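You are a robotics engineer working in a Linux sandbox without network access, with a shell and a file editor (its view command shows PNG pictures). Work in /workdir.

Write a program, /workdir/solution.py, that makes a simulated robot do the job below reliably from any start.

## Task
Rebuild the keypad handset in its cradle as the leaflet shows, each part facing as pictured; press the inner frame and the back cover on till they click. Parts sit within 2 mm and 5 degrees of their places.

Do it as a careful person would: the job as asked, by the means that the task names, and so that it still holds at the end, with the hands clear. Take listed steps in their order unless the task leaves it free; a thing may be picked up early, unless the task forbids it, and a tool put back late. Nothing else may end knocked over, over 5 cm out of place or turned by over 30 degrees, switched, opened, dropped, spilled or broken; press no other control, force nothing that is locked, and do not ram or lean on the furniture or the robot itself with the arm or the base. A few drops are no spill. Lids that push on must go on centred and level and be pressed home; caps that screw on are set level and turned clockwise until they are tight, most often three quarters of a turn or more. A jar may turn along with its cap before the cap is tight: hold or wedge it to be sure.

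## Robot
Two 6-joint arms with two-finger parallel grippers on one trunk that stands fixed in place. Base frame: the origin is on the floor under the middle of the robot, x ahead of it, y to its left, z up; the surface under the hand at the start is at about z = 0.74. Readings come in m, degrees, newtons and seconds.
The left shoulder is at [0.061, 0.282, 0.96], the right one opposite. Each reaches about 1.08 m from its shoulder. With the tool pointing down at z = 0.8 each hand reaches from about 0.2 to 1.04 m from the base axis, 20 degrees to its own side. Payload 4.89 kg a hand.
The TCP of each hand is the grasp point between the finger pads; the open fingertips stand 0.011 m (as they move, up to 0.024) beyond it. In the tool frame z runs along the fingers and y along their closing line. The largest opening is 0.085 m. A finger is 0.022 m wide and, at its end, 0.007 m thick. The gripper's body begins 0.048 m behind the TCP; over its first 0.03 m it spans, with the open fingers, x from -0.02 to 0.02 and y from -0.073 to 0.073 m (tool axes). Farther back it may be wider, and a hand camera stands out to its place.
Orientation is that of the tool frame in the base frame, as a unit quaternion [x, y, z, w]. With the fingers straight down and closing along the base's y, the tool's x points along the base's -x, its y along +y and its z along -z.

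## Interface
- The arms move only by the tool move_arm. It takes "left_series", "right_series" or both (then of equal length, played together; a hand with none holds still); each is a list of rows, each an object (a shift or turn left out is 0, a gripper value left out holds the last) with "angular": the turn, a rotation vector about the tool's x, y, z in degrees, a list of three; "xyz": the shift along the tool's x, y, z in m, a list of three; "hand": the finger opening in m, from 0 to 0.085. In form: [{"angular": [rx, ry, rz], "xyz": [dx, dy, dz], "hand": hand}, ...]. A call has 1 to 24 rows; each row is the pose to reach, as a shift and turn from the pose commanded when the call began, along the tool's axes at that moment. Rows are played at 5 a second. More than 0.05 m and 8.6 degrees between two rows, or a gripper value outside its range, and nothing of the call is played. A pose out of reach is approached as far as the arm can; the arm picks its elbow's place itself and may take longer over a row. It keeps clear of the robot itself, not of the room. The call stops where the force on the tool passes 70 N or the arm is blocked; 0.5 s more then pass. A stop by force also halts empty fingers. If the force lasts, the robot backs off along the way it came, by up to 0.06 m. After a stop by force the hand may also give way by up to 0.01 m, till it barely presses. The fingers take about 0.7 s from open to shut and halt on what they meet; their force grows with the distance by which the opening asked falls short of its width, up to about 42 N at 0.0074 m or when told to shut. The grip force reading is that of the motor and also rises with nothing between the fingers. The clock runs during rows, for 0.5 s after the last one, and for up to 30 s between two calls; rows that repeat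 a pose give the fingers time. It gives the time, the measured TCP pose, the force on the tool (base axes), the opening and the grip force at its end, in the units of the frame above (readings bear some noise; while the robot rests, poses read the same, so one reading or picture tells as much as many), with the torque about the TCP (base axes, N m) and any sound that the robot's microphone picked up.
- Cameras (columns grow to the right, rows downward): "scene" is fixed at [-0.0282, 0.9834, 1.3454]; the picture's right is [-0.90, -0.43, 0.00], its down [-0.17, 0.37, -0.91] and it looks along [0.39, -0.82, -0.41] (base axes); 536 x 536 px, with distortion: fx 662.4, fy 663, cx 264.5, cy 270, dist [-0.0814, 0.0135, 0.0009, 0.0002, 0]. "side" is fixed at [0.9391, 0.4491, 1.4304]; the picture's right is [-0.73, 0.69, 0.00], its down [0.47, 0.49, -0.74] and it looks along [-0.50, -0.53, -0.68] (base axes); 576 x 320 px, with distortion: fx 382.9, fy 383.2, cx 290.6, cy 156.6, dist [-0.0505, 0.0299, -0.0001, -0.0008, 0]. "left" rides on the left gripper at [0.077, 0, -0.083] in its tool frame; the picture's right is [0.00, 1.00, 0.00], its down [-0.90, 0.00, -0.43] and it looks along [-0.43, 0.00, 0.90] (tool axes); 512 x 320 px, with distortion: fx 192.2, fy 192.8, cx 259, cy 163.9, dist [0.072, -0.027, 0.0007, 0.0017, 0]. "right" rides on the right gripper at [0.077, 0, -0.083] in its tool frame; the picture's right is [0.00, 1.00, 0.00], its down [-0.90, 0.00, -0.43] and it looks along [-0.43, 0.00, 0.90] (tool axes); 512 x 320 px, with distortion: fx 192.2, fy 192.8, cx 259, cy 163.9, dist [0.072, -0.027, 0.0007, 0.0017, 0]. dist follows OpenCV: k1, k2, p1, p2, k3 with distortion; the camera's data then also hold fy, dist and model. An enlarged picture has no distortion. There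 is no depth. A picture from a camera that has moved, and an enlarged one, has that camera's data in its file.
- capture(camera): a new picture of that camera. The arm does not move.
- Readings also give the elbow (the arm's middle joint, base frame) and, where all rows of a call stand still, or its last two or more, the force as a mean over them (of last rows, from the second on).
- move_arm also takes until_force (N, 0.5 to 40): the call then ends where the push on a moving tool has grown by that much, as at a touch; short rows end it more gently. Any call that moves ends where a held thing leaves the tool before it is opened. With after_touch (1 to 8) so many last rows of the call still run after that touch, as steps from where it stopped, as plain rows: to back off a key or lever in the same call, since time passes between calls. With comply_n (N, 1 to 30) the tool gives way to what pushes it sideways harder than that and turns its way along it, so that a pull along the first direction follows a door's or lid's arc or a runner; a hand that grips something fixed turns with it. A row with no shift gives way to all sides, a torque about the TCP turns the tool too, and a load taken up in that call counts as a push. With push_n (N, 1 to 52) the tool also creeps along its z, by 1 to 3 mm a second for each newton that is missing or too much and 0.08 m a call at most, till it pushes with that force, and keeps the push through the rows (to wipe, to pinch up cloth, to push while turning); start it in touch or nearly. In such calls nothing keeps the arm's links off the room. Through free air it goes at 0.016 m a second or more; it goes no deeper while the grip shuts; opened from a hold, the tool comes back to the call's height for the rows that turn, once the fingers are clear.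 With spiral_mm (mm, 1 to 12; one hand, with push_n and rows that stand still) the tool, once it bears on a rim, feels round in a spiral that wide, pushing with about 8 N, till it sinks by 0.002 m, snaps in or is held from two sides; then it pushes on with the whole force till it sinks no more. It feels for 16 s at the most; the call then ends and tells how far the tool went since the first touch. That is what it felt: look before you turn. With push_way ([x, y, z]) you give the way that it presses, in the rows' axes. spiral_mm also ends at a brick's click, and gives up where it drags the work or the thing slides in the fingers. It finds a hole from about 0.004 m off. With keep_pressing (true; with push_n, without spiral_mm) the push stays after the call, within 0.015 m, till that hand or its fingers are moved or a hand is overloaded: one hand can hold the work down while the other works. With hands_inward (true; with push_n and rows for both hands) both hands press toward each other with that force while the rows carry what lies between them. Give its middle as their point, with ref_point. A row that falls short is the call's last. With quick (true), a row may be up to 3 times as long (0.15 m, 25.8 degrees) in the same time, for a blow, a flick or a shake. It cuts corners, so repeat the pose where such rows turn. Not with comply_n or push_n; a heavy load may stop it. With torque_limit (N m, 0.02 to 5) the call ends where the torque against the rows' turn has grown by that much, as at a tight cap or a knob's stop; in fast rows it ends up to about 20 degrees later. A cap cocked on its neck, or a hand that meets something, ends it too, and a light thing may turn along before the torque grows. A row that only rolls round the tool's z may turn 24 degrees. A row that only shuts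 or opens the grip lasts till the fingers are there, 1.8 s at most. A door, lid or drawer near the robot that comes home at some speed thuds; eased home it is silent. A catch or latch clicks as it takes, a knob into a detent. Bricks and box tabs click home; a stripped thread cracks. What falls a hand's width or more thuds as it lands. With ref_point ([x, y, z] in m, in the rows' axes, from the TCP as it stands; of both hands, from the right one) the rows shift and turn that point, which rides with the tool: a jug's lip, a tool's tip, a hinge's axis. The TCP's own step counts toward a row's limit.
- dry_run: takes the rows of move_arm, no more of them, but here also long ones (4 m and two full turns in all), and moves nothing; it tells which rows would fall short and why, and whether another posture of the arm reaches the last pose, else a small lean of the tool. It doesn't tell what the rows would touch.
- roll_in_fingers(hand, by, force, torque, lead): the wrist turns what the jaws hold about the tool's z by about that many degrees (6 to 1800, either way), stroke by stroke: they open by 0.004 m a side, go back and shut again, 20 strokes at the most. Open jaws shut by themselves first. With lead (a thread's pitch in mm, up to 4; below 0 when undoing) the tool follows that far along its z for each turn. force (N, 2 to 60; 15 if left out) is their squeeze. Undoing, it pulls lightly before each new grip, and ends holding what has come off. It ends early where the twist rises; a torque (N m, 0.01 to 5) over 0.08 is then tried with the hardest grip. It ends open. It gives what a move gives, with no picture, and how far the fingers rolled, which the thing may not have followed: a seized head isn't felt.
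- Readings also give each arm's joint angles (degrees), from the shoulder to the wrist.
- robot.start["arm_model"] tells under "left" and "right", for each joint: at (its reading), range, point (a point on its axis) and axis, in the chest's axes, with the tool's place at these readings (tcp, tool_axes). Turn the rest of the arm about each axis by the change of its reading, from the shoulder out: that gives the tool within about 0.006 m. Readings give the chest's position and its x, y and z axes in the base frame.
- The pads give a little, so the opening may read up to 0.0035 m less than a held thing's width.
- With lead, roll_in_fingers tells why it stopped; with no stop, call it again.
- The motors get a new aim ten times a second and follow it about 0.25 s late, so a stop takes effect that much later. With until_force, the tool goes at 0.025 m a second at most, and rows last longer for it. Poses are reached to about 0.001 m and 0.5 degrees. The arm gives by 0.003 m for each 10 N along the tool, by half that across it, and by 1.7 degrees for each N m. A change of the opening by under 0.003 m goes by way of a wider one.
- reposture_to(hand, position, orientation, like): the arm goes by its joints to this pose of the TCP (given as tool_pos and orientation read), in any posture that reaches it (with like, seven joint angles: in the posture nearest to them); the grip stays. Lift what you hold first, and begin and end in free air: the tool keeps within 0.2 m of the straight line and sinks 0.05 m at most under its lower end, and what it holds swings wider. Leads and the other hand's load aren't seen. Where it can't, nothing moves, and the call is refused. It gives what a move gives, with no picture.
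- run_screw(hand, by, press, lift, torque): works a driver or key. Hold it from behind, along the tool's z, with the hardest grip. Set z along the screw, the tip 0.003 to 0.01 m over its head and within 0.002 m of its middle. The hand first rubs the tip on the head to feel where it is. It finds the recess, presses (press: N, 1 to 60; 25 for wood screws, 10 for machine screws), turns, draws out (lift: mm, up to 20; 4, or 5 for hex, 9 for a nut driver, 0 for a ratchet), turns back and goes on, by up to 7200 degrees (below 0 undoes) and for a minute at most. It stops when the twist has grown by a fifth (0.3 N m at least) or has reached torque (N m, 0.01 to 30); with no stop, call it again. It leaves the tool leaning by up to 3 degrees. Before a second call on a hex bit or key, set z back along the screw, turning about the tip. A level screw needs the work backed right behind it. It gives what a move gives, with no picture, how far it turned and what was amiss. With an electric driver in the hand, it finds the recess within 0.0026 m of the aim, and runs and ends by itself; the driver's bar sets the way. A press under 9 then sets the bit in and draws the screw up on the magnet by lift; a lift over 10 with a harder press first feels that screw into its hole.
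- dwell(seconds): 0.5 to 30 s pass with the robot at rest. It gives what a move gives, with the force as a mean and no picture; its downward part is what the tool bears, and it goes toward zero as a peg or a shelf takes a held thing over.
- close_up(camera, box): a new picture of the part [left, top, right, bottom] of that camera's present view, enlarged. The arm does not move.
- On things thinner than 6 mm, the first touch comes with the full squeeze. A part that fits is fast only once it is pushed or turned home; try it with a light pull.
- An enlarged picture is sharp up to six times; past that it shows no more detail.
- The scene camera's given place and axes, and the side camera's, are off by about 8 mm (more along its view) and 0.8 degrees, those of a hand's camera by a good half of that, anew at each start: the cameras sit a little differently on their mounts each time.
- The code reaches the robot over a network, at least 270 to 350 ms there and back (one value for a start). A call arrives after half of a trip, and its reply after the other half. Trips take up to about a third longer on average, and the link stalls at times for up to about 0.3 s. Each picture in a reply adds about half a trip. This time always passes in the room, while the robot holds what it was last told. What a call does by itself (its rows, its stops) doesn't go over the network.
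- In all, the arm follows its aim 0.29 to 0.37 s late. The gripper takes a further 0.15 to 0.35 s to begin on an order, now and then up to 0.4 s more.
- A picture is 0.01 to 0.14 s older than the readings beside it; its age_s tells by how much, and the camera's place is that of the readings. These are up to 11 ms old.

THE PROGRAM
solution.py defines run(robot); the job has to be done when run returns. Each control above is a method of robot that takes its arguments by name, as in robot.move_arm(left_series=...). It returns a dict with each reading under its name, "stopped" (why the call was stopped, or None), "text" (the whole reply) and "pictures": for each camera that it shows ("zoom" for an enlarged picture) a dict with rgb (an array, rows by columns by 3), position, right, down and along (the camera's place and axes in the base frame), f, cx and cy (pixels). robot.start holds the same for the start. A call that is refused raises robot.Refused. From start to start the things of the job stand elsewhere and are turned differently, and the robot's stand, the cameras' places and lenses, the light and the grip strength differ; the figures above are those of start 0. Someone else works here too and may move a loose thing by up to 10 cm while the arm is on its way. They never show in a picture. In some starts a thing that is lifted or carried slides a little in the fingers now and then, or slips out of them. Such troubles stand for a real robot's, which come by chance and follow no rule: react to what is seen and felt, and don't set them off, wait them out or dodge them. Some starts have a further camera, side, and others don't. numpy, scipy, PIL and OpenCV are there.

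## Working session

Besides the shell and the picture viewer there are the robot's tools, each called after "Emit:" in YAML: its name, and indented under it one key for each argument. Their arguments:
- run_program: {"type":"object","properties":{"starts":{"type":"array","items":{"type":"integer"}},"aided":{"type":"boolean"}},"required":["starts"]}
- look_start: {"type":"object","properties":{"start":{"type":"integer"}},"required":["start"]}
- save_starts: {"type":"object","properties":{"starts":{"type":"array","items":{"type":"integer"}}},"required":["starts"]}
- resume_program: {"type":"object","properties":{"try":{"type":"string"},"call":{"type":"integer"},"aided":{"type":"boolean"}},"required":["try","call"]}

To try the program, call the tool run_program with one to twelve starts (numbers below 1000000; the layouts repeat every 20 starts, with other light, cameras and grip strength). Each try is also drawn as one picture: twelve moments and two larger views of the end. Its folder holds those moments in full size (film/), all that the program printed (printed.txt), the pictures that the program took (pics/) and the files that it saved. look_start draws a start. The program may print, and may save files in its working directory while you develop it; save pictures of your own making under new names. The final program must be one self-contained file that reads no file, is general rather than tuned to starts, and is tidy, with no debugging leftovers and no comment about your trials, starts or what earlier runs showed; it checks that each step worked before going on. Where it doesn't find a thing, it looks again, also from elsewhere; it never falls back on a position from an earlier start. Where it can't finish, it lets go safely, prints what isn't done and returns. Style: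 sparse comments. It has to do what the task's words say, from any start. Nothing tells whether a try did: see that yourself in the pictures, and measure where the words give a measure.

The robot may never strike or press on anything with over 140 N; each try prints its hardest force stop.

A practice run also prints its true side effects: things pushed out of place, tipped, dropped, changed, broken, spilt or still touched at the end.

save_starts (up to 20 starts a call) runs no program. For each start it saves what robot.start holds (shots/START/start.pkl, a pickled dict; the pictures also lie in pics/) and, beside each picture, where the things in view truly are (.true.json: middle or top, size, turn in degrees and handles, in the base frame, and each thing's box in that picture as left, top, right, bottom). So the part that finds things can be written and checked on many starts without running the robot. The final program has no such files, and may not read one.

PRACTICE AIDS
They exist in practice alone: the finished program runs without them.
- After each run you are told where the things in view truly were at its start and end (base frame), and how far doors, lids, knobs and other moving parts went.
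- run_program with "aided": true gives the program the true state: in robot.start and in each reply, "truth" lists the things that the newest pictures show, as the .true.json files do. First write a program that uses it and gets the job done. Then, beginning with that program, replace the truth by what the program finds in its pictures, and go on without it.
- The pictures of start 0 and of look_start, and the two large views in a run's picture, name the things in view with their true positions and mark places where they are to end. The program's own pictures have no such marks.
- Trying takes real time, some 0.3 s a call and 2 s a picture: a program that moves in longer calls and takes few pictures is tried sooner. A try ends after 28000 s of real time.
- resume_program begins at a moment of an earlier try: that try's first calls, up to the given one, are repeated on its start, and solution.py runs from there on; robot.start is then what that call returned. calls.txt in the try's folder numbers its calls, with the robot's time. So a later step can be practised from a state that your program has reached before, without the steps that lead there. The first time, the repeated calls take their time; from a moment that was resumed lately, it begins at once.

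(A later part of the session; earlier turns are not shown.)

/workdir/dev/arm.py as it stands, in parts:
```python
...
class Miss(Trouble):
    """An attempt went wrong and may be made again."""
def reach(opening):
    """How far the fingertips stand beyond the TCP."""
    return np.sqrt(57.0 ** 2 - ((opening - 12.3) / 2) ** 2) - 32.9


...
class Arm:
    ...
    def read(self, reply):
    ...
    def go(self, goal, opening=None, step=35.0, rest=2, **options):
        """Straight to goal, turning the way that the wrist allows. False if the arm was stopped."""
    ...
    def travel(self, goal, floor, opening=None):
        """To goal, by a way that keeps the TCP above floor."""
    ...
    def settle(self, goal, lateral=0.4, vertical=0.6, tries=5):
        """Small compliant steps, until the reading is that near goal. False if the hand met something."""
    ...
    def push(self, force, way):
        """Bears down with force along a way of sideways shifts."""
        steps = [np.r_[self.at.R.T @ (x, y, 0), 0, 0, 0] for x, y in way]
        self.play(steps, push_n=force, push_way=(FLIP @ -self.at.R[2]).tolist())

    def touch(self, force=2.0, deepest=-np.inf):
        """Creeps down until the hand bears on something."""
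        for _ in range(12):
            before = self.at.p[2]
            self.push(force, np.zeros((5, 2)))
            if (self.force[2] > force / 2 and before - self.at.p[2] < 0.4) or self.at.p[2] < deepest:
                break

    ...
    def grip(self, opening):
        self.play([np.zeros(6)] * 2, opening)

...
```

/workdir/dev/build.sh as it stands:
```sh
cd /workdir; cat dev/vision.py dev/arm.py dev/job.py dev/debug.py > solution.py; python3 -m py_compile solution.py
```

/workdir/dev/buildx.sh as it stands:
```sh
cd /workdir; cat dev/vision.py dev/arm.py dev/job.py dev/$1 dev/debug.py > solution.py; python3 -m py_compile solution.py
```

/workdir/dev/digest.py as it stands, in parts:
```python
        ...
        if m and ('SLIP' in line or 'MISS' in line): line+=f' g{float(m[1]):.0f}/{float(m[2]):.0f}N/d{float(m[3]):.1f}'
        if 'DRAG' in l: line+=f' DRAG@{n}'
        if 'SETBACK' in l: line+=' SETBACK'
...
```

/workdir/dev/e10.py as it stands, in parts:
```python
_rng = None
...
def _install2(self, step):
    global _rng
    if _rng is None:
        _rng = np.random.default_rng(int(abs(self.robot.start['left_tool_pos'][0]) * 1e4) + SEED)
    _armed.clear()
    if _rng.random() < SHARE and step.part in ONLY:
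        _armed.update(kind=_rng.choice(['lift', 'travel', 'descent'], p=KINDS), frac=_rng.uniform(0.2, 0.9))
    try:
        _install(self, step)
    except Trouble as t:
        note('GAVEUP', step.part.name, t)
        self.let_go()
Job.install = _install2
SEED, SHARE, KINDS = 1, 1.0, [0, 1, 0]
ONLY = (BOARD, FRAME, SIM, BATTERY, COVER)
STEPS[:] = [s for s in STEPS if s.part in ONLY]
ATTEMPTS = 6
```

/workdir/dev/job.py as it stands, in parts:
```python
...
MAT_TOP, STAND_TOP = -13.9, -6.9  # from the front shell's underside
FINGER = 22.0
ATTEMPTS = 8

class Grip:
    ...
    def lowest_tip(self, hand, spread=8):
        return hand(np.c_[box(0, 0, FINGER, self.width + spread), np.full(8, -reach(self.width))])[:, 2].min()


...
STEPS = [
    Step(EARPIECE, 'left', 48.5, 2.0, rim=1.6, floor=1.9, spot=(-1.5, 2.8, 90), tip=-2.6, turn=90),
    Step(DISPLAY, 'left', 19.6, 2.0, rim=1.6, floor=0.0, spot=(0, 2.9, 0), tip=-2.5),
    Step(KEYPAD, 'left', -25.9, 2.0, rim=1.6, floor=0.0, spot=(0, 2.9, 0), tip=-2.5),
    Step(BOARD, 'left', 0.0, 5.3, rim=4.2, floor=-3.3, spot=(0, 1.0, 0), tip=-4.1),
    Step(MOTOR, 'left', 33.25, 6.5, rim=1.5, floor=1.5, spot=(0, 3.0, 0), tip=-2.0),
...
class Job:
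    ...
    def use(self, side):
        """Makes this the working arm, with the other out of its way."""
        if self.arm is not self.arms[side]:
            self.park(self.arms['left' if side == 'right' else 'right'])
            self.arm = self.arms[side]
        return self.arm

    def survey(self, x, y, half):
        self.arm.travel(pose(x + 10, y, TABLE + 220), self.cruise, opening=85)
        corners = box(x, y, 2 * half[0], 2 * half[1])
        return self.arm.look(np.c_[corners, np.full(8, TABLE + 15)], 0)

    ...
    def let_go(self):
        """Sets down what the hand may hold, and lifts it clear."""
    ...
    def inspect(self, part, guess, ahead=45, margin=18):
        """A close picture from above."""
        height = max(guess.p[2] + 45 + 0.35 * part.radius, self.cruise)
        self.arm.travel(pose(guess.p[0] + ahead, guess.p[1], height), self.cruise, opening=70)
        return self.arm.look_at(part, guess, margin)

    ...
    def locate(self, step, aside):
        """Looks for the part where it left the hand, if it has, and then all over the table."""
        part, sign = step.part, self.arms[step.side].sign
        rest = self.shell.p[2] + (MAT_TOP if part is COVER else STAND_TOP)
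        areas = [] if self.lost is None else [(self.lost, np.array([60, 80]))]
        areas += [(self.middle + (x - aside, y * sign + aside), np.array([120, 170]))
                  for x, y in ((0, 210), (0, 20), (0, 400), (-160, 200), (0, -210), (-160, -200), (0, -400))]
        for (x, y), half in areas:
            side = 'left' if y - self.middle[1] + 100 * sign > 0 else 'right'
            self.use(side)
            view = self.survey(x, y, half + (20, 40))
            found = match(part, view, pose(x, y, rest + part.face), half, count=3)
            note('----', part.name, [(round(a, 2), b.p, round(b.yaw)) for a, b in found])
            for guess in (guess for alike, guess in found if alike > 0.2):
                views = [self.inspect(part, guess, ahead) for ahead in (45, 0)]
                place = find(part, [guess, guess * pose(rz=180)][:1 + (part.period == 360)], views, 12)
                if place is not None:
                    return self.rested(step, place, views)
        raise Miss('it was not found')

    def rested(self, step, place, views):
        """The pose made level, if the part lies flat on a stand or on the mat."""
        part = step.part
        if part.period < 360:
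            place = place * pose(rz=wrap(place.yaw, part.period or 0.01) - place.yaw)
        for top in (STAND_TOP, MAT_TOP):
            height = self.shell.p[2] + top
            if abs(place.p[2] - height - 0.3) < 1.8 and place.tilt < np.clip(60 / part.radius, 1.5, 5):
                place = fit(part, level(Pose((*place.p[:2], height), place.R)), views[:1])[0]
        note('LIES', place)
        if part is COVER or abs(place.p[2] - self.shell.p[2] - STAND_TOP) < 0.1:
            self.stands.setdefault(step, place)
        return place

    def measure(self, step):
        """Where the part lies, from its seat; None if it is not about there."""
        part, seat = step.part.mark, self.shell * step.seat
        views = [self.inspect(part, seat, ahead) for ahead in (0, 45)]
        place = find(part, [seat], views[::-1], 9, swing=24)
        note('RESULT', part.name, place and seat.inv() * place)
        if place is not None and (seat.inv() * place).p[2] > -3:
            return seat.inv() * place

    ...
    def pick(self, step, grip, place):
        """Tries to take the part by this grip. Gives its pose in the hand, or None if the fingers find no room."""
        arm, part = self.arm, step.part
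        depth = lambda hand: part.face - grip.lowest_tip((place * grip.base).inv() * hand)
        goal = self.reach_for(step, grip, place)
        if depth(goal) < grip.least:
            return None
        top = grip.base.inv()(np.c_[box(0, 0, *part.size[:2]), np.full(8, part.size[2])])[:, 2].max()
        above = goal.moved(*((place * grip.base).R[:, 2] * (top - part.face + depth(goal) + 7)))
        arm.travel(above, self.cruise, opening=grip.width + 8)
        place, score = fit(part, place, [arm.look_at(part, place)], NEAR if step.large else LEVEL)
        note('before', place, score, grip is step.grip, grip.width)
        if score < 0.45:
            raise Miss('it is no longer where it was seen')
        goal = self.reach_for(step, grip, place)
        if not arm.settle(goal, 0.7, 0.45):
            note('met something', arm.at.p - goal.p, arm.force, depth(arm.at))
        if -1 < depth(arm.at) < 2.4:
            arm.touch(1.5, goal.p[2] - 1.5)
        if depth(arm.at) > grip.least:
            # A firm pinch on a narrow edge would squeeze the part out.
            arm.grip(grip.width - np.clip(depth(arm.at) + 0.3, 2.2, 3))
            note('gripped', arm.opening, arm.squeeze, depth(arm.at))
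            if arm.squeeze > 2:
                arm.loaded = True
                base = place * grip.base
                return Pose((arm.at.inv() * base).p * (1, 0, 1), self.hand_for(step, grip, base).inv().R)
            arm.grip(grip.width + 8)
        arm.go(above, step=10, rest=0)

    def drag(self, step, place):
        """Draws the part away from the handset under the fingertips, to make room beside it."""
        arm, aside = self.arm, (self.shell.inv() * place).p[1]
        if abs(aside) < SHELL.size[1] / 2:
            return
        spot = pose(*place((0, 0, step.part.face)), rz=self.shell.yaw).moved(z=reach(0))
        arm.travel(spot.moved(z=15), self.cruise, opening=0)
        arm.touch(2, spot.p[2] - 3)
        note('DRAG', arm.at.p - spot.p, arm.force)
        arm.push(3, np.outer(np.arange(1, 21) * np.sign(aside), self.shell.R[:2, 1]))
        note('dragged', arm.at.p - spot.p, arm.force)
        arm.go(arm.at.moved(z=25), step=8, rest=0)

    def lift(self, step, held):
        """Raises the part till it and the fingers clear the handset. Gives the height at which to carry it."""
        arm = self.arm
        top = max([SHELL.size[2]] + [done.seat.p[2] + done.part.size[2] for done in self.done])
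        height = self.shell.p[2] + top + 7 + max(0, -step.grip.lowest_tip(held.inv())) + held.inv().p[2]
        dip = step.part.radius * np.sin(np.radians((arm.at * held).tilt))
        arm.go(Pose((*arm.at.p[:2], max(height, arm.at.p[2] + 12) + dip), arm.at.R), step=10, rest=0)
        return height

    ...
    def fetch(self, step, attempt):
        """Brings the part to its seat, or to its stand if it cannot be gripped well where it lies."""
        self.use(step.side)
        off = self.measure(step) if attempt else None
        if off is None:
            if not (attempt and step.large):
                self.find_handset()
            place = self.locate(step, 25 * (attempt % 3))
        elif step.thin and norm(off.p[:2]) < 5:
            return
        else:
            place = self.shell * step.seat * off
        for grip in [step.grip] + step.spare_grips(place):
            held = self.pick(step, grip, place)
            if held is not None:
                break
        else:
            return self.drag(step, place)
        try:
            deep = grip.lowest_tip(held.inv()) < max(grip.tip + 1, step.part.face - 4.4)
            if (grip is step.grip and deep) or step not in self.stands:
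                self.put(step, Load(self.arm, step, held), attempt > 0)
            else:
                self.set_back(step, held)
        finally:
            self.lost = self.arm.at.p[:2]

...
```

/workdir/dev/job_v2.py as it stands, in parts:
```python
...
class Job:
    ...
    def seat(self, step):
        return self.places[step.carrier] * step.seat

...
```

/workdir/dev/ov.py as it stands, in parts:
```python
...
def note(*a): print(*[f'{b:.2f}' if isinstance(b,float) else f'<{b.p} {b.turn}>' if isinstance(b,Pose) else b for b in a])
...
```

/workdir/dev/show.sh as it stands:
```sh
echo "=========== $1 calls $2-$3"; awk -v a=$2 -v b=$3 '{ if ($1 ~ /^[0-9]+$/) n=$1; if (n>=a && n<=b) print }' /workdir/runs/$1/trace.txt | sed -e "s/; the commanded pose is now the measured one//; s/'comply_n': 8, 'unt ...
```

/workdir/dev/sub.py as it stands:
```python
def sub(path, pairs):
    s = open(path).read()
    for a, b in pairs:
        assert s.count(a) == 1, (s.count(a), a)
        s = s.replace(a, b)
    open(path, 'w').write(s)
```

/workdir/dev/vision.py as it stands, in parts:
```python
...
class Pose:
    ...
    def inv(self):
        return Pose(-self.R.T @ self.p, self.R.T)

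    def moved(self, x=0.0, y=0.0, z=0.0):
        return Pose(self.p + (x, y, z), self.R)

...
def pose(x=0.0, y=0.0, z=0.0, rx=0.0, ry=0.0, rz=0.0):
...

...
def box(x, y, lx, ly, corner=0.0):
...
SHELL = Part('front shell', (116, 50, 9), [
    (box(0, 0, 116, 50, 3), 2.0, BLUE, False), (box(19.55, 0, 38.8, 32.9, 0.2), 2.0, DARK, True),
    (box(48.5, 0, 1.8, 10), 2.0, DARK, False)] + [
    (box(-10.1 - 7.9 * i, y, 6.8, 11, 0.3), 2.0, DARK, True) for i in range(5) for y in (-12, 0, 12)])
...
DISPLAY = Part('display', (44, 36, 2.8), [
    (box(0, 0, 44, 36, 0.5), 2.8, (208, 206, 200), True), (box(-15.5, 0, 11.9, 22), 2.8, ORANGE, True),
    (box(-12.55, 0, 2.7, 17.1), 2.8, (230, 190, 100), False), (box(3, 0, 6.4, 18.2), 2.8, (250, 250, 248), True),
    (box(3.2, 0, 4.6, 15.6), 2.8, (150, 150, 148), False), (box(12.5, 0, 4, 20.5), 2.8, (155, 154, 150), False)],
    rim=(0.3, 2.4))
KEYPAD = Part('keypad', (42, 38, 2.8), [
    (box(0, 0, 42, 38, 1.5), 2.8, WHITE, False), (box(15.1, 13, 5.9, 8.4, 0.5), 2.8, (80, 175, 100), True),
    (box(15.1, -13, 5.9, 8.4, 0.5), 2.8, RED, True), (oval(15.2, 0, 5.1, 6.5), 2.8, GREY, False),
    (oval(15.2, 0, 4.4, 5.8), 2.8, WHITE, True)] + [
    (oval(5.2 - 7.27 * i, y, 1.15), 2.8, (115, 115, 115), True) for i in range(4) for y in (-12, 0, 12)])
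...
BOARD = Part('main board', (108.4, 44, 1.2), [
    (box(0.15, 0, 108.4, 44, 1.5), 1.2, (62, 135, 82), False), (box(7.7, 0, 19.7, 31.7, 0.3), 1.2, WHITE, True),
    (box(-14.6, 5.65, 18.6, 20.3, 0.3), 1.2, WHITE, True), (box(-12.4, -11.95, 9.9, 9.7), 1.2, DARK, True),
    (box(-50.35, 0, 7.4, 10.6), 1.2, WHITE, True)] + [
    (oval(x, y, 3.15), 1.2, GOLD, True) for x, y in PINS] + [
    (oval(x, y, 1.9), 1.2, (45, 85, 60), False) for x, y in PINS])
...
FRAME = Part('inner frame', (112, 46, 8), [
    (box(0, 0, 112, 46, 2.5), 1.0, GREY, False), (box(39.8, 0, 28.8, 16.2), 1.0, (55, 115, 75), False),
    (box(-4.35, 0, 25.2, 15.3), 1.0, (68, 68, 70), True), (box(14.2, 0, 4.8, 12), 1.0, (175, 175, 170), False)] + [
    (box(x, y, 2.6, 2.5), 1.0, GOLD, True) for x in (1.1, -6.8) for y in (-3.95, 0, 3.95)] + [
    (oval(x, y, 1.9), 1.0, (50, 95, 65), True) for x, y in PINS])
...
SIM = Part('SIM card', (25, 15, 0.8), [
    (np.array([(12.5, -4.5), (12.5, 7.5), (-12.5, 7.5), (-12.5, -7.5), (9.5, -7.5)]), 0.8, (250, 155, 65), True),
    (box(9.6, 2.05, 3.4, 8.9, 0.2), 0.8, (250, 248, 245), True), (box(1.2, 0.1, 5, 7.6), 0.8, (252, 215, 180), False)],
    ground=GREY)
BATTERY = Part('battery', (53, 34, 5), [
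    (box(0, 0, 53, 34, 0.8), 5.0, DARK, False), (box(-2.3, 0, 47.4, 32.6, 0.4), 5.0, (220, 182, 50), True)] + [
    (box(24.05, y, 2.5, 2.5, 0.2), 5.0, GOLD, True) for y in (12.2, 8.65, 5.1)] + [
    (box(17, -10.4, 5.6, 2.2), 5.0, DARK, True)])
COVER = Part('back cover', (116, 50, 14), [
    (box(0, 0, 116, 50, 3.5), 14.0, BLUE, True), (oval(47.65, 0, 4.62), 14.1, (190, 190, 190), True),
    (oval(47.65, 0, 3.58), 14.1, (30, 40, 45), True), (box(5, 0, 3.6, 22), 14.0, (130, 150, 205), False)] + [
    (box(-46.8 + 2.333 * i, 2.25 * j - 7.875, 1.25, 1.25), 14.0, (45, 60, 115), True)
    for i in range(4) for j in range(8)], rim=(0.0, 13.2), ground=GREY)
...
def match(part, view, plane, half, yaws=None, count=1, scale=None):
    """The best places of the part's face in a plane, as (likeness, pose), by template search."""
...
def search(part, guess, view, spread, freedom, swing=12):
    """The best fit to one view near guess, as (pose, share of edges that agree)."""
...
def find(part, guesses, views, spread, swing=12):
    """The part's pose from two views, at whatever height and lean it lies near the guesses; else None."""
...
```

View /tmp/m.png

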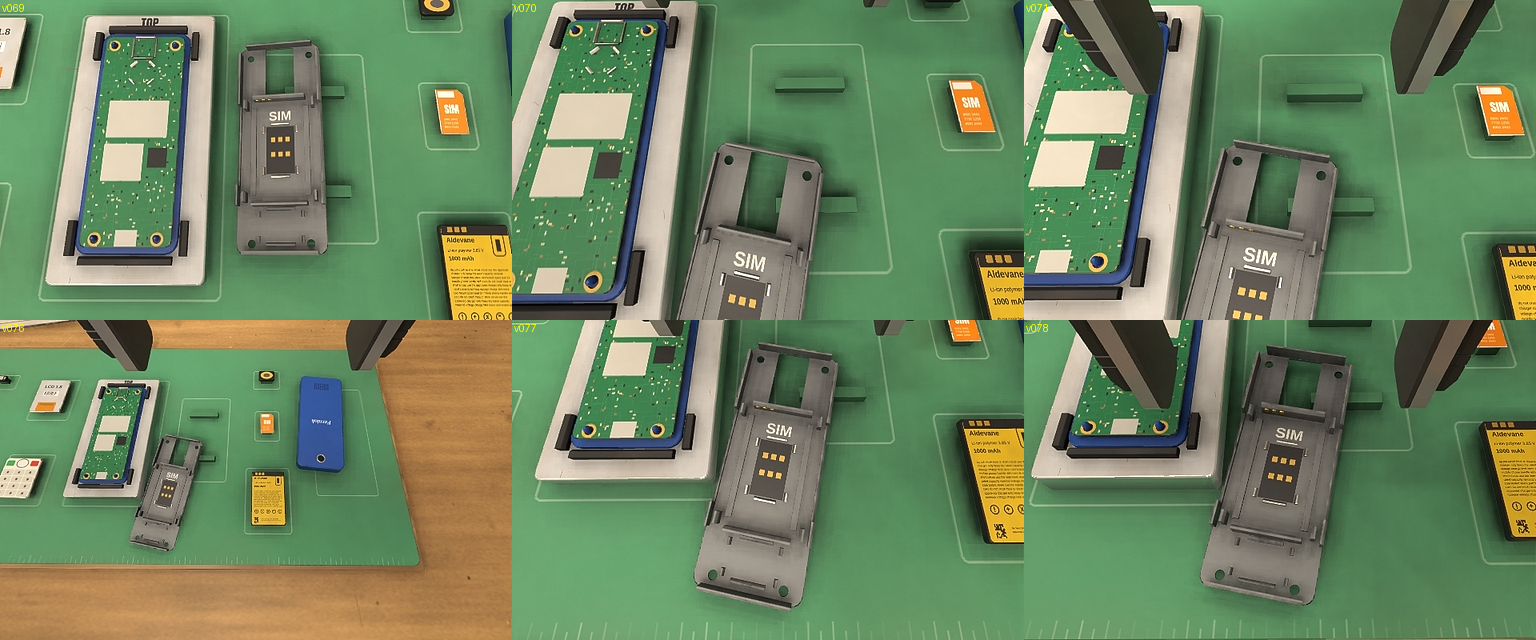

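```bash
cd /workdir && python3 - <<'EOF'
exec(open('/workdir/dev/sub.py').read())
s=open('/workdir/dev/job.py').read()
def between(a,b): 
    i=s.index(a); return s[i:s.index(b,i)]
sub('/workdir/dev/job.py', [
(between("    def drag(self","    def lift(self"), '''    def make_room(self, step, place):
        """Moves a part that lies against the cradle: further up what it leans on, or else out past the cradle's end."""
        arm, off = self.arm, self.shell.inv() * place
        (x, y, z), out = off((0, 0, step.part.face)), np.sign(off.p[1])
        if abs(y) < SHELL.size[1] / 2:
            return
        if off.R[1, 2] * out < -0.08:
            spot = self.shell * pose(x, y, z + reach(0))
            arm.travel(spot.moved(z=15), self.cruise, opening=0)
            arm.settle(spot.moved(z=4), 1, 1, tries=1)
            arm.touch(2, spot.p[2] - 3)
            arm.push(3, np.outer(np.arange(1, 23) * out, self.shell.R[:2, 1]))
            note('DRAG', arm.at.p - spot.p, arm.force)
        else:
            low = lambda x: self.shell * pose(x, y + 7 * out, MAT_TOP + 1.2 + reach(0), rz=90 * arm.sign)
            start = low(x + step.part.radius + 9)
            arm.travel(start.moved(z=28), self.cruise, opening=0)
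            if arm.settle(start, 1, 0.6):
                arm.go(low(step.part.radius - SHELL.size[0] / 2 - 26), step=5, until_force=5)
            note('SHOVE', arm.at.p - start.p, arm.force, arm.stopped)
            arm.go(arm.at.moved(*(4 * self.shell.R[:, 0])), rest=0)
        arm.go(arm.at.moved(z=25), step=8, rest=0)

'''),
("return self.drag(step, place)","return self.make_room(step, place)"),
(between("        for (x, y), half in areas:","        raise Miss('it was not found')"), '''        for (x, y), half in areas:
            self.use('left' if y - self.middle[1] + 100 * sign > 0 else 'right')
            try:
                view = self.survey(x, y, half + (20, 40))
                found = match(part, view, pose(x, y, rest + part.face), half, count=3)
                note('----', part.name, [(round(a, 2), b.p, round(b.yaw)) for a, b in found])
                for guess in (guess for alike, guess in found if alike > 0.2):
                    views = [self.inspect(part, guess, ahead) for ahead in (45, 0)]
                    place = find(part, [guess, guess * pose(rz=180)][:1 + (part.period == 360)], views, 12)
                    if place is not None:
                        return self.rested(step, place, views)
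            except Miss:
                continue
'''),
("ATTEMPTS = 8","ATTEMPTS = 10"),
])
sub('/workdir/dev/digest.py', [("        if 'DRAG' in l:","        m=re.search(r'SHOVE \\[(.*?)\\]',l)\n        if m: line+=f' SHOVE@{n}({float(m[1].split()[0]):.0f},{float(m[1].split()[2]):.0f})'\n        if 'DRAG' in l:")])
s=open('/workdir/dev/e10.py').read()
s=s.replace("frac=_rng.uniform(0.2, 0.9)","frac=_rng.uniform(*{BOARD: (0.72, 0.9), FRAME: (0.38, 0.75)}.get(step.part, (0.4, 0.95)))")
s=s.replace("ONLY = (BOARD, FRAME, SIM, BATTERY, COVER)\nSTEPS[:] = [s for s in STEPS if s.part in ONLY]\nATTEMPTS = 6","ONLY = (DISPLAY, KEYPAD, BOARD, FRAME)\nSTEPS[:] = [s for s in STEPS if s.part in ONLY]\nATTEMPTS = 6")
s=s.replace("        note('GAVEUP', step.part.name, t)\n        self.let_go()","        note('GAVEUP', step.part.name, t)\n        raise")
s+="Job.centre = lambda self, home: None\n"
open('/workdir/dev/e10.py','w').write(s)
EOF
sh dev/buildx.sh e10.py
```

```text
(no output)
```

Emit:
run_program:
  starts: [40,41,42,44,45,47]
  aided: true

```text
start 40: the program ran to its end; ended at 1055 s after 559 calls; force stops 0; side effects: none; picture: runs/034_start40/film.png
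truly, at the start (base frame, m): white keypad middle [0.463, 0.145, 0.756], turned -90.0 degrees; silver display middle [0.563, 0.145, 0.756], turned -90.0 degrees; small black earpiece middle [0.588, 0.215, 0.756], turned -90.0 degrees; green main board middle [0.513, 0.295, 0.756], turned -90.0 degrees; square phone camera middle [0.513, 0.215, 0.758], turned -90.0 degrees; round vibration motor middle [0.438, 0.215, 0.757], turned -90.0 degrees; gold loudspeaker middle [0.593, -0.12, 0.757], turned -90.0 degrees; orange sim card middle [0.528, -0.12, 0.755], turned -90.0 degrees; yellow battery middle [0.443, -0.12, 0.758], turned -90.0 degrees; grey inner frame middle [0.513, -0.045, 0.759], turned -90.0 degrees; blue back cover middle [0.537, -0.291, 0.753], turned -26.0 degrees; blue front shell middle [0.513, 0.05, 0.767], turned -90.0 degrees; aluminium cradle middle [0.513, 0.05, 0.757], turned -90.0 degrees; green work board middle [0.513, 0.05, 0.747], turned -90.0 degrees; keypad phone leaflet middle [0.803, -0.01, 0.873], turned -85.0 degrees
truly, at the end (base frame, m): white keypad middle [0.484, 0.049, 0.765], turned -89.0 degrees; silver display middle [0.53, 0.049, 0.765], turned -89.0 degrees; small black earpiece middle [0.586, 0.214, 0.756], turned -90.0 degrees; green main board middle [0.51, 0.049, 0.768], turned -89.0 degrees; square phone camera middle [0.511, 0.215, 0.758], turned -90.0 degrees; round vibration motor middle [0.436, 0.215, 0.757], turned -90.0 degrees; gold loudspeaker middle [0.591, -0.12, 0.757], turned -90.0 degrees; orange sim card middle [0.526, -0.12, 0.755], turned -90.0 degrees; yellow battery middle [0.441, -0.12, 0.758], turned -90.0 degrees; grey inner frame middle [0.511, 0.049, 0.772], turned -89.0 degrees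; blue back cover middle [0.535, -0.291, 0.753], turned -25.0 degrees

start 41: the program ran to its end; ended at 1666 s after 697 calls; force stops 0; side effects: none; picture: runs/034_start41/film.png
truly, at the start (base frame, m): white keypad middle [0.363, 0.145, 0.756], turned -90.0 degrees; silver display middle [0.463, 0.145, 0.756], turned -90.0 degrees; small black earpiece middle [0.488, 0.215, 0.756], turned -90.0 degrees; green main board middle [0.413, 0.295, 0.756], turned -90.0 degrees; square phone camera middle [0.413, 0.215, 0.758], turned -90.0 degrees; round vibration motor middle [0.338, 0.215, 0.757], turned -90.0 degrees; gold loudspeaker middle [0.493, -0.12, 0.757], turned -90.0 degrees; orange sim card middle [0.428, -0.12, 0.755], turned -90.0 degrees; yellow battery middle [0.343, -0.12, 0.758], turned -90.0 degrees; grey inner frame middle [0.413, -0.045, 0.759], turned -90.0 degrees; blue back cover middle [0.399, -0.234, 0.755], turned 8.0 degrees; keypad phone leaflet middle [0.706, -0.022, 0.873], turned -103.0 degrees; blue front shell middle [0.413, 0.05, 0.767], turned -90.0 degrees; aluminium cradle middle [0.413, 0.05, 0.757], turned -90.0 degrees; green work board middle [0.413, 0.05, 0.747], turned -90.0 degrees
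truly, at the end (base frame, m): white keypad middle [0.387, 0.05, 0.765], turned -90.0 degrees; silver display middle [0.432, 0.05, 0.765], turned -90.0 degrees; small black earpiece middle [0.488, 0.215, 0.756], turned -90.0 degrees; green main board middle [0.413, 0.12, 0.752], turned 91.0 degrees; square phone camera middle [0.413, 0.215, 0.758], turned -90.0 degrees; round vibration motor middle [0.338, 0.215, 0.757], turned -90.0 degrees; gold loudspeaker middle [0.493, -0.12, 0.757], turned -90.0 degrees; orange sim card middle [0.428, -0.12, 0.755], turned -90.0 degrees; yellow battery middle [0.343, -0.12, 0.758], turned -90.0 degrees; grey inner frame middle [0.413, -0.045, 0.759], turned -90.0 degrees; blue back cover middle [0.399, -0.234, 0.755], turned 7.0 degrees; keypad phone leaflet middle [0.706, -0.022, 0.873], turned -103.0 degrees
Stopped: the main board could not be brought into its place. Not fitted: main board, inner frame.

start 42: the program ran to its end; ended at 1207 s after 558 calls; force stops 0; side effects: none; picture: runs/034_start42/film.png
truly, at the start (base frame, m): white keypad middle [0.363, 0.045, 0.756], turned -90.0 degrees; silver display middle [0.463, 0.045, 0.756], turned -90.0 degrees; small black earpiece middle [0.488, 0.115, 0.756], turned -90.0 degrees; green main board middle [0.413, 0.195, 0.756], turned -90.0 degrees; square phone camera middle [0.413, 0.115, 0.758], turned -90.0 degrees; round vibration motor middle [0.338, 0.115, 0.757], turned -90.0 degrees; gold loudspeaker middle [0.493, -0.22, 0.757], turned -90.0 degrees; orange sim card middle [0.428, -0.22, 0.755], turned -90.0 degrees; yellow battery middle [0.343, -0.22, 0.758], turned -90.0 degrees; grey inner frame middle [0.413, -0.145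, 0.759], turned -90.0 degrees; blue back cover middle [0.345, -0.334, 0.755], turned -4.0 degrees; keypad phone leaflet middle [0.717, -0.092, 0.873], turned -89.0 degrees; blue front shell middle [0.413, -0.05, 0.767], turned -90.0 degrees; aluminium cradle middle [0.413, -0.05, 0.757], turned -90.0 degrees; green work board middle [0.413, -0.05, 0.747], turned -90.0 degrees; yellow spares carton middle [0.917, -0.522, 0.815], turned -86.0 degrees
truly, at the end (base frame, m): white keypad middle [0.387, -0.049, 0.765], turned -90.0 degrees; silver display middle [0.433, -0.049, 0.765], turned -90.0 degrees; small black earpiece middle [0.488, 0.115, 0.756], turned -90.0 degrees; green main board middle [0.413, -0.049, 0.768], turned -90.0 degrees; square phone camera middle [0.413, 0.115, 0.758], turned -90.0 degrees; round vibration motor middle [0.338, 0.115, 0.757], turned -90.0 degrees; gold loudspeaker middle [0.493, -0.22, 0.757], turned -90.0 degrees; orange sim card middle [0.428, -0.22, 0.755], turned -90.0 degrees; yellow battery middle [0.343, -0.22, 0.758], turned -90.0 degrees; grey inner frame middle [0.413, -0.049, 0.772], turned -90.0 degrees; blue back cover middle [0.345, -0.334, 0.755], turned -4.0 degrees

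start 44: the program ran to its end; ended at 1003 s after 531 calls; force stops 1, the hardest at 70 N; side effects: none; picture: runs/034_start44/film.png
truly, at the start (base frame, m): white keypad middle [0.413, 0.145, 0.756], turned -90.0 degrees; silver display middle [0.513, 0.145, 0.756], turned -90.0 degrees; small black earpiece middle [0.538, 0.215, 0.756], turned -90.0 degrees; green main board middle [0.463, 0.295, 0.756], turned -90.0 degrees; square phone camera middle [0.463, 0.215, 0.758], turned -90.0 degrees; round vibration motor middle [0.388, 0.215, 0.757], turned -90.0 degrees; gold loudspeaker middle [0.543, -0.12, 0.757], turned -90.0 degrees; orange sim card middle [0.478, -0.12, 0.755], turned -90.0 degrees; yellow battery middle [0.393, -0.12, 0.758], turned -90.0 degrees; grey inner frame middle [0.463, -0.045, 0.759], turned -90.0 degrees; blue back cover middle [0.51, -0.283, 0.753], turned 69.0 degrees; keypad phone leaflet middle [0.733, 0.128, 0.873], turned -88.0 degrees; blue front shell middle [0.463, 0.05, 0.767], turned -90.0 degrees; aluminium cradle middle [0.463, 0.05, 0.757], turned -90.0 degrees; green work board middle [0.463, 0.05, 0.747], turned -90.0 degrees
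truly, at the end (base frame, m): white keypad middle [0.438, 0.046, 0.765], turned -88.0 degrees; silver display middle [0.483, 0.048, 0.765], turned -88.0 degrees; small black earpiece middle [0.538, 0.215, 0.756], turned -90.0 degrees; green main board middle [0.464, 0.047, 0.768], turned -88.0 degrees; square phone camera middle [0.463, 0.215, 0.758], turned -90.0 degrees; round vibration motor middle [0.388, 0.215, 0.757], turned -90.0 degrees; gold loudspeaker middle [0.542, -0.12, 0.757], turned -90.0 degrees; orange sim card middle [0.477, -0.12, 0.755], turned -90.0 degrees; yellow battery middle [0.392, -0.12, 0.758], turned -90.0 degrees; grey inner frame middle [0.463, 0.047, 0.772], turned -88.0 degrees; blue back cover middle [0.509, -0.283, 0.753], turned 69.0 degrees; keypad phone leaflet middle [0.733, 0.128, 0.873], turned -88.0 degrees

start 45: the program ran to its end; ended at 800 s after 345 calls; force stops 0; side effects: none; picture: runs/034_start45/film.png
truly, at the start (base frame, m): white keypad middle [0.413, 0.045, 0.756], turned -90.0 degrees; silver display middle [0.513, 0.045, 0.756], turned -90.0 degrees; small black earpiece middle [0.538, 0.115, 0.756], turned -90.0 degrees; green main board middle [0.463, 0.195, 0.756], turned -90.0 degrees; square phone camera middle [0.463, 0.115, 0.758], turned -90.0 degrees; round vibration motor middle [0.388, 0.115, 0.757], turned -90.0 degrees; gold loudspeaker middle [0.543, -0.22, 0.757], turned -90.0 degrees; orange sim card middle [0.478, -0.22, 0.755], turned -90.0 degrees; yellow battery middle [0.393, -0.22, 0.758], turned -90.0 degrees; grey inner frame middle [0.463, -0.145, 0.759], turned -90.0 degrees; blue back cover middle [0.568, -0.333, 0.755], turned 1.0 degrees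; keypad phone leaflet middle [0.758, -0.028, 0.873], turned -94.0 degrees; yellow spares carton middle [0.967, -0.522, 0.815], turned -86.0 degrees; blue front shell middle [0.463, -0.05, 0.767], turned -90.0 degrees; aluminium cradle middle [0.463, -0.05, 0.757], turned -90.0 degrees; green work board middle [0.463, -0.05, 0.747], turned -90.0 degrees
truly, at the end (base frame, m): white keypad middle [0.413, 0.045, 0.756], turned -90.0 degrees; silver display middle [0.488, 0.005, 0.766], turned -85.0 degrees; small black earpiece middle [0.538, 0.115, 0.756], turned -90.0 degrees; green main board middle [0.463, 0.195, 0.756], turned -90.0 degrees; square phone camera middle [0.463, 0.115, 0.758], turned -90.0 degrees; round vibration motor middle [0.388, 0.115, 0.757], turned -90.0 degrees; gold loudspeaker middle [0.543, -0.22, 0.757], turned -90.0 degrees; orange sim card middle [0.478, -0.22, 0.755], turned -90.0 degrees; yellow battery middle [0.393, -0.22, 0.758], turned -90.0 degrees; grey inner frame middle [0.463, -0.145, 0.759], turned -90.0 degrees; blue back cover middle [0.568, -0.333, 0.755], turned 1.0 degrees
Stopped: the display could not be brought into its place. Not fitted: display, keypad, main board, inner frame.

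start 47: the program ran to its end; ended at 1193 s after 597 calls; force stops 0; side effects: none; picture: runs/034_start47/film.png
truly, at the start (base frame, m): white keypad middle [0.363, 0.145, 0.756], turned -90.0 degrees; silver display middle [0.463, 0.145, 0.756], turned -90.0 degrees; small black earpiece middle [0.488, 0.215, 0.756], turned -90.0 degrees; green main board middle [0.413, 0.295, 0.756], turned -90.0 degrees; square phone camera middle [0.413, 0.215, 0.758], turned -90.0 degrees; round vibration motor middle [0.338, 0.215, 0.757], turned -90.0 degrees; gold loudspeaker middle [0.493, -0.12, 0.757], turned -90.0 degrees; orange sim card middle [0.428, -0.12, 0.755], turned -90.0 degrees; yellow battery middle [0.343, -0.12, 0.758], turned -90.0 degrees; grey inner frame middle [0.413, -0.045, 0.759], turned -90.0 degrees; blue back cover middle [0.369, -0.265, 0.755], turned -170.0 degrees; keypad phone leaflet middle [0.703, 0.076, 0.873], turned -91.0 degrees; yellow spares carton middle [0.917, -0.422, 0.815], turned -86.0 degrees; white spares carton middle [0.92, -0.415, 0.785], turned -93.0 degrees; teal spares carton middle [0.918, -0.42, 0.755], turned -88.0 degrees; blue front shell middle [0.413, 0.05, 0.767], turned -90.0 degrees
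truly, at the end (base frame, m): white keypad middle [0.387, 0.051, 0.765], turned -90.0 degrees; silver display middle [0.432, 0.051, 0.765], turned -90.0 degrees; small black earpiece middle [0.488, 0.215, 0.756], turned -90.0 degrees; green main board middle [0.412, 0.051, 0.768], turned -90.0 degrees; square phone camera middle [0.413, 0.215, 0.758], turned -90.0 degrees; round vibration motor middle [0.338, 0.215, 0.757], turned -90.0 degrees; gold loudspeaker middle [0.493, -0.12, 0.757], turned -90.0 degrees; orange sim card middle [0.428, -0.12, 0.755], turned -90.0 degrees; yellow battery middle [0.343, -0.12, 0.758], turned -90.0 degrees; grey inner frame middle [0.413, 0.051, 0.772], turned -90.0 degrees; blue back cover middle [0.369, -0.265, 0.755], turned -171.0 degrees
```

```bash
cd /workdir && python3 dev/digest.py 034 | cut -c1-520
```

```text
== 034_start40
   display@44: SLIP@56(tra0.44) - - look LIES(550,99,756.6,t28) g44/11N/d4.9 SETBACK - - look LIES(563,145,755.0,t0) g36/11N/d5.1 RES(-0.1,0.1,t1,y-0) FEEL0.10
   keypad@131: SLIP@144(tra0.64) - - look LIES(480,94,757.5,t33) g42/12N/d5.0 SETBACK - - look LIES(464,146,755.0,t0) g38/8N/d5.4 RES(0.7,0.1,t1,y-0) FEEL-0.00
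   main bo@229: SLIP@242(tra0.82) RES(1.4,44.2,t28,y0) RES(1.2,44.1,t28,y0) look LIES(515,94,758.6,t28) met met met SHOVE@278(-89,2) - - look LIES(436,109,748.0,t0) g43/9N/d1.1 MISS@307[it slipped out of the ] - - look LIES(435,109,748.0,t0) g43/6N/d1.0 MISS@338[it slipped out of the ] - - look LIES(434,109,748.0,t0) g44/6N/d1.2 SETBACK - - look LIES(513,295,755.0,t0) g44/8N/d6.4 aside(-0.2,-1.8 s0.59) RES(-0.0,0.2,t0,y0) FEEL0.10
   inner f@418: SLIP@431(tra0.44) RES(-1.2,-51.9,t22,y0) RES(-1.1,-51.9,t22,y0) look LIES(513,-3,756.4,t22) met met met SHOVE@469(-46,0) - - look LIES(465,-7,756.4,t20) met met g45/15N/d1.0 SETBACK - - look LIES(512,-43,755.0,t0) g46/10N/d4.9 aside(-2.9,0.7 s0.85) RES(0.2,-0.5,t0,y0) FEEL-0.05
== 034_start41
   display@45: SLIP@57(tra0.58) - - look LIES(445,96,756.9,t32) g44/12N/d4.7 SETBACK - - look LIES(464,145,755.0,t0) g36/12N/d5.4 RES(-0.1,-0.1,t1,y-0) FEEL0.10
   keypad@133: SLIP@145(tra0.71) - - look LIES(381,94,758.0,t34) g42/12N/d4.6 SETBACK - - look LIES(363,146,755.0,t0) g38/12N/d5.0 RES(0.2,-0.1,t1,y0) FEEL0.10
   main bo@218: SLIP@230(tra0.87) - - look look look look look look look look MISS@329[it was not found] - - look look look look look look look look MISS@412[it was not found] - - look look look look look look look look MISS@508[it was not found] - - look look look look look look look look MISS@608[it was not found] - - look look look look look look look look MISS@691[it was not found] - **GAVEUP** STOPPED@695[the main board could n]
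== 034_start42
   display@44: SLIP@56(tra0.73) - - look LIES(438,1,754.9,t28) g44/8N/d4.9 SETBACK - - look LIES(463,47,754.9,t0) g36/10N/d5.1 RES(0.1,0.2,t1,y0) FEEL0.00
   keypad@129: SLIP@141(tra0.57) - - look LIES(378,-6,757.9,t33) g42/8N/d4.8 SETBACK - - look LIES(363,45,754.9,t0) g38/8N/d5.1 RES(0.1,0.2,t1,y0) FEEL0.20
   main bo@219: SLIP@232(tra0.73) - - look LIES(413,16,751.8,t11) met met met DRAG@271 - - look LIES(414,25,753.0,t14) met met met DRAG@310 - - look LIES(414,41,754.9,t0) g44/8N/d5.2 aside(-0.1,0.1 s0.62) RES(-0.4,-0.4,t0,y0) FEEL-0.10
   inner f@367: SLIP@379(tra0.71) RES(0.8,-46.2,t27,y-0) RES(0.6,-46.0,t27,y-0) look LIES(414,-95,758.4,t26) met met met SHOVE@415(-93,0) - - look look LIES(321,-106,755.9,t19) g41/3N/d1.0 MISS@453[it slipped out of the ] - - look LIES(320,-109,755.5,t18) g44/8N/d1.7 MISS@477[it slipped out of the ] - - look LIES(321,-110,747.9,t0) g46/8N/d1.1 SETBACK - - look LIES(413,-145,754.9,t0) g46/7N/d5.2 aside(-0.1,0.5 s0.72) RES(-0.1,-0.3,t0,y-0) FEEL0.05
== 034_start44
   display@45: SLIP@57(tra0.49) - - look LIES(494,101,755.3,t28) g44/12N/d4.7 SETBACK - - look LIES(513,145,755.1,t0) g36/11N/d5.4 RES(0.0,-0.3,t1,y0) FEEL-0.15
   keypad@134: SLIP@147(tra0.41) - - look LIES(423,111,748.1,t0) MISS@165[the left arm did not r] - - look LIES(423,110,748.1,t0) met g42/13N/d2.8 SETBACK - - look LIES(414,145,755.1,t0) g38/14N/d5.1 RES(0.4,0.1,t1,y0) FEEL-0.25
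   main bo@248: SLIP@260(tra0.73) - - look LIES(463,113,751.6,t10) met met met DRAG@298 - - look LIES(463,120,752.6,t12) met met met DRAG@338 - - look LIES(462,138,755.1,t0) g44/11N/d5.4 aside(-0.2,0.0 s0.49) RES(-0.0,0.1,t0,y0) FEEL-0.05
   inner f@390: SLIP@404(tra0.68) - - look LIES(465,1,757.9,t26) met met met SHOVE@440(-49,0) - - look LIES(417,-7,756.5,t22) met met g45/14N/d0.8 SETBACK - - look LIES(462,-44,755.1,t0) g46/14N/d4.7 aside(0.4,0.2 s0.87) RES(-0.5,-0.2,t0,y0) FEEL0.00
== 034_start45
   display@45: SLIP@58(tra0.63) - - look look look look look look look look MISS@120[it was not found] - - look look look look look look look look MISS@170[it was not found] - - look look look look look look look look MISS@233[it was not found] - - look look look look look look look look MISS@293[it was not found] - - look look look look look look look look MISS@339[it was not found] - **GAVEUP** STOPPED@343[the display could not ]
== 034_start47
   display@44: SLIP@56(tra0.93) RES(0.9,5.3,t3,y-3) SHIFT RES(-0.1,0.7,t1,y0) FEEL0.20
   keypad@88: SLIP@101(tra0.75) - - look LIES(403,114,747.9,t0) met g41/2N/d0.0 met met met g40/1N/d0.3 met SHOVE@178(-4,2) - - look LIES(412,114,747.9,t0) met g42/12N/d2.7 SETBACK - - look LIES(363,146,754.9,t0) g38/12N/d5.1 RES(0.3,-0.1,t1,y-0) FEEL0.30
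   main bo@264: SLIP@276(tra0.74) - - look LIES(413,114,751.8,t10) met met met DRAG@315 - - look LIES(413,122,752.9,t13) met met met DRAG@354 - - look LIES(413,141,754.9,t0) g44/12N/d4.9 aside(0.1,-0.2 s0.69) RES(0.0,-0.4,t0,y-0) FEEL-0.20
   inner f@407: SLIP@419(tra0.71) RES(2.2,-47.0,t25,y1) RES(2.0,-47.0,t25,y1) look LIES(414,3,758.1,t25) met met met SHOVE@456(-95,-0) - - look look LIES(320,-6,755.4,t19) g44/7N/d1.7 MISS@493[it slipped out of the ] - - look LIES(320,-8,755.2,t18) g44/8N/d1.1 MISS@515[it slipped out of the ] - - look LIES(321,-10,747.9,t0) g46/11N/d1.0 SETBACK - - look LIES(413,-46,754.9,t0) g46/12N/d5.3 aside(-0.2,1.4 s0.68) RES(0.3,-0.4,t0,y-0) FEEL-0.05
```

```bash
cd /workdir && grep -h "SHOVE" runs/034_start4[04]/log.txt | cut -c1-200; sh dev/show.sh 034_start44 162 167 | cut -c1-220 | head -8; python3 - <<'EOF'
exec(open('/workdir/dev/sub.py').read())
s=open('/workdir/dev/job.py').read()
def between(a,b): 
    i=s.index(a); return s[i:s.index(b,i)]
sub('/workdir/dev/job.py', [
(between("        top = grip.base.inv()(","        arm.travel(above, self.cruise"), '''        top = place(np.c_[box(0, 0, *part.size[:2]), np.full(8, part.size[2])])[:, 2].max()
        clear = top + 7 if self.on_stand(place) else max(top + 7, self.top() + 2)
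        up = (place * grip.base).R[:, 2]
        above = goal.moved(*(up * (clear - grip.lowest_tip(goal)) / up[2]))
'''),
("        if part is COVER or abs(place.p[2] - self.shell.p[2] - STAND_TOP) < 0.1:","        if part is COVER or self.on_stand(place):"),
("    def measure(self, step):",'''    def on_stand(self, place):
        return abs(place.p[2] - self.shell.p[2] - STAND_TOP) < 0.5 and place.tilt < 0.5

    def top(self):
        """How high the handset stands so far."""
        return self.shell.p[2] + max([SHELL.size[2]] + [step.seat.p[2] + step.part.size[2] for step in self.done])

    def measure(self, step):'''),
(between("        top = max([SHELL.size[2]] + [done","        dip = "),"        height = self.top() + 7 + max(0, -step.grip.lowest_tip(held.inv())) + held.inv().p[2]\n"),
])
EOF
sh dev/build.sh
```

```text
[278 v84 483s] SHOVE [-89.29  -0.02   1.7 ] [ 0.2 -0.4  0.3] stopped in row 20 (left hand): the force on the tool changed by as much as was asked; the commanded pose now lies on the row's line, as far
[469 v140 846s] SHOVE [-46.13  -0.06   0.4 ] [-1.  -0.1  0.7] stopped in row 12 (right hand): the force on the tool changed by as much as was asked; the commanded pose now lies on the row's line, as f
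[440 v133 784s] SHOVE [-48.56  -1.5    0.15] [0.  0.3 0. ] stopped in row 12 (right hand): the force on the tool changed by as much as was asked; the commanded pose now lies on the row's line, as far 
=========== 034_start44 calls 162-167
162 close_up {'left', 'box': [185, 70, 336, 164]} []
163 289.1 left 4 [45.38  0.34  1.  ] [0.08 0.09 0.  ] 0.07 {} -> [421.5 111.2 813.6] [-0.1, 1.0, 0.0] 0.0706 0.1 []
164 close_up {'left', 'box': [194, 132, 324, 213]} []
165 291.7 left 3 [-1.3  -0.7  33.12] [-0.13 -0.23  0.33] 0.046 {} -> [421.9 109.9 784.2] [-0.4, 0.6, -0.9] 0.0463 0.0 ['stops so far: 1, the hardest at 70 N', 'stopped in row 3 (left hand): the force on the tool passed i
166 293.5 left 4 [  0.12  -0.06 -29.78] [0. 0. 0.] None {} -> [421.8 109.2 813.8] [-0.2, 0.0, -0.7] 0.0611 0.0 ['stops so far: 1, the hardest at 70 N']
167 295.2 left 4 [-15.77 -59.21  -5.04] [-0.11 -0.23 -0.46] 0.07 {} -> [437.3  50.5 818.7] [-0.2, -0.2, 0.7] 0.0704 0.1 ['stops so far: 1, the hardest at 70 N']
[164 v54 289s] find keypad 4 <[422.67 110.47 748.  ] [ 0.    0.44 -0.31]> 1.00 0.82
```

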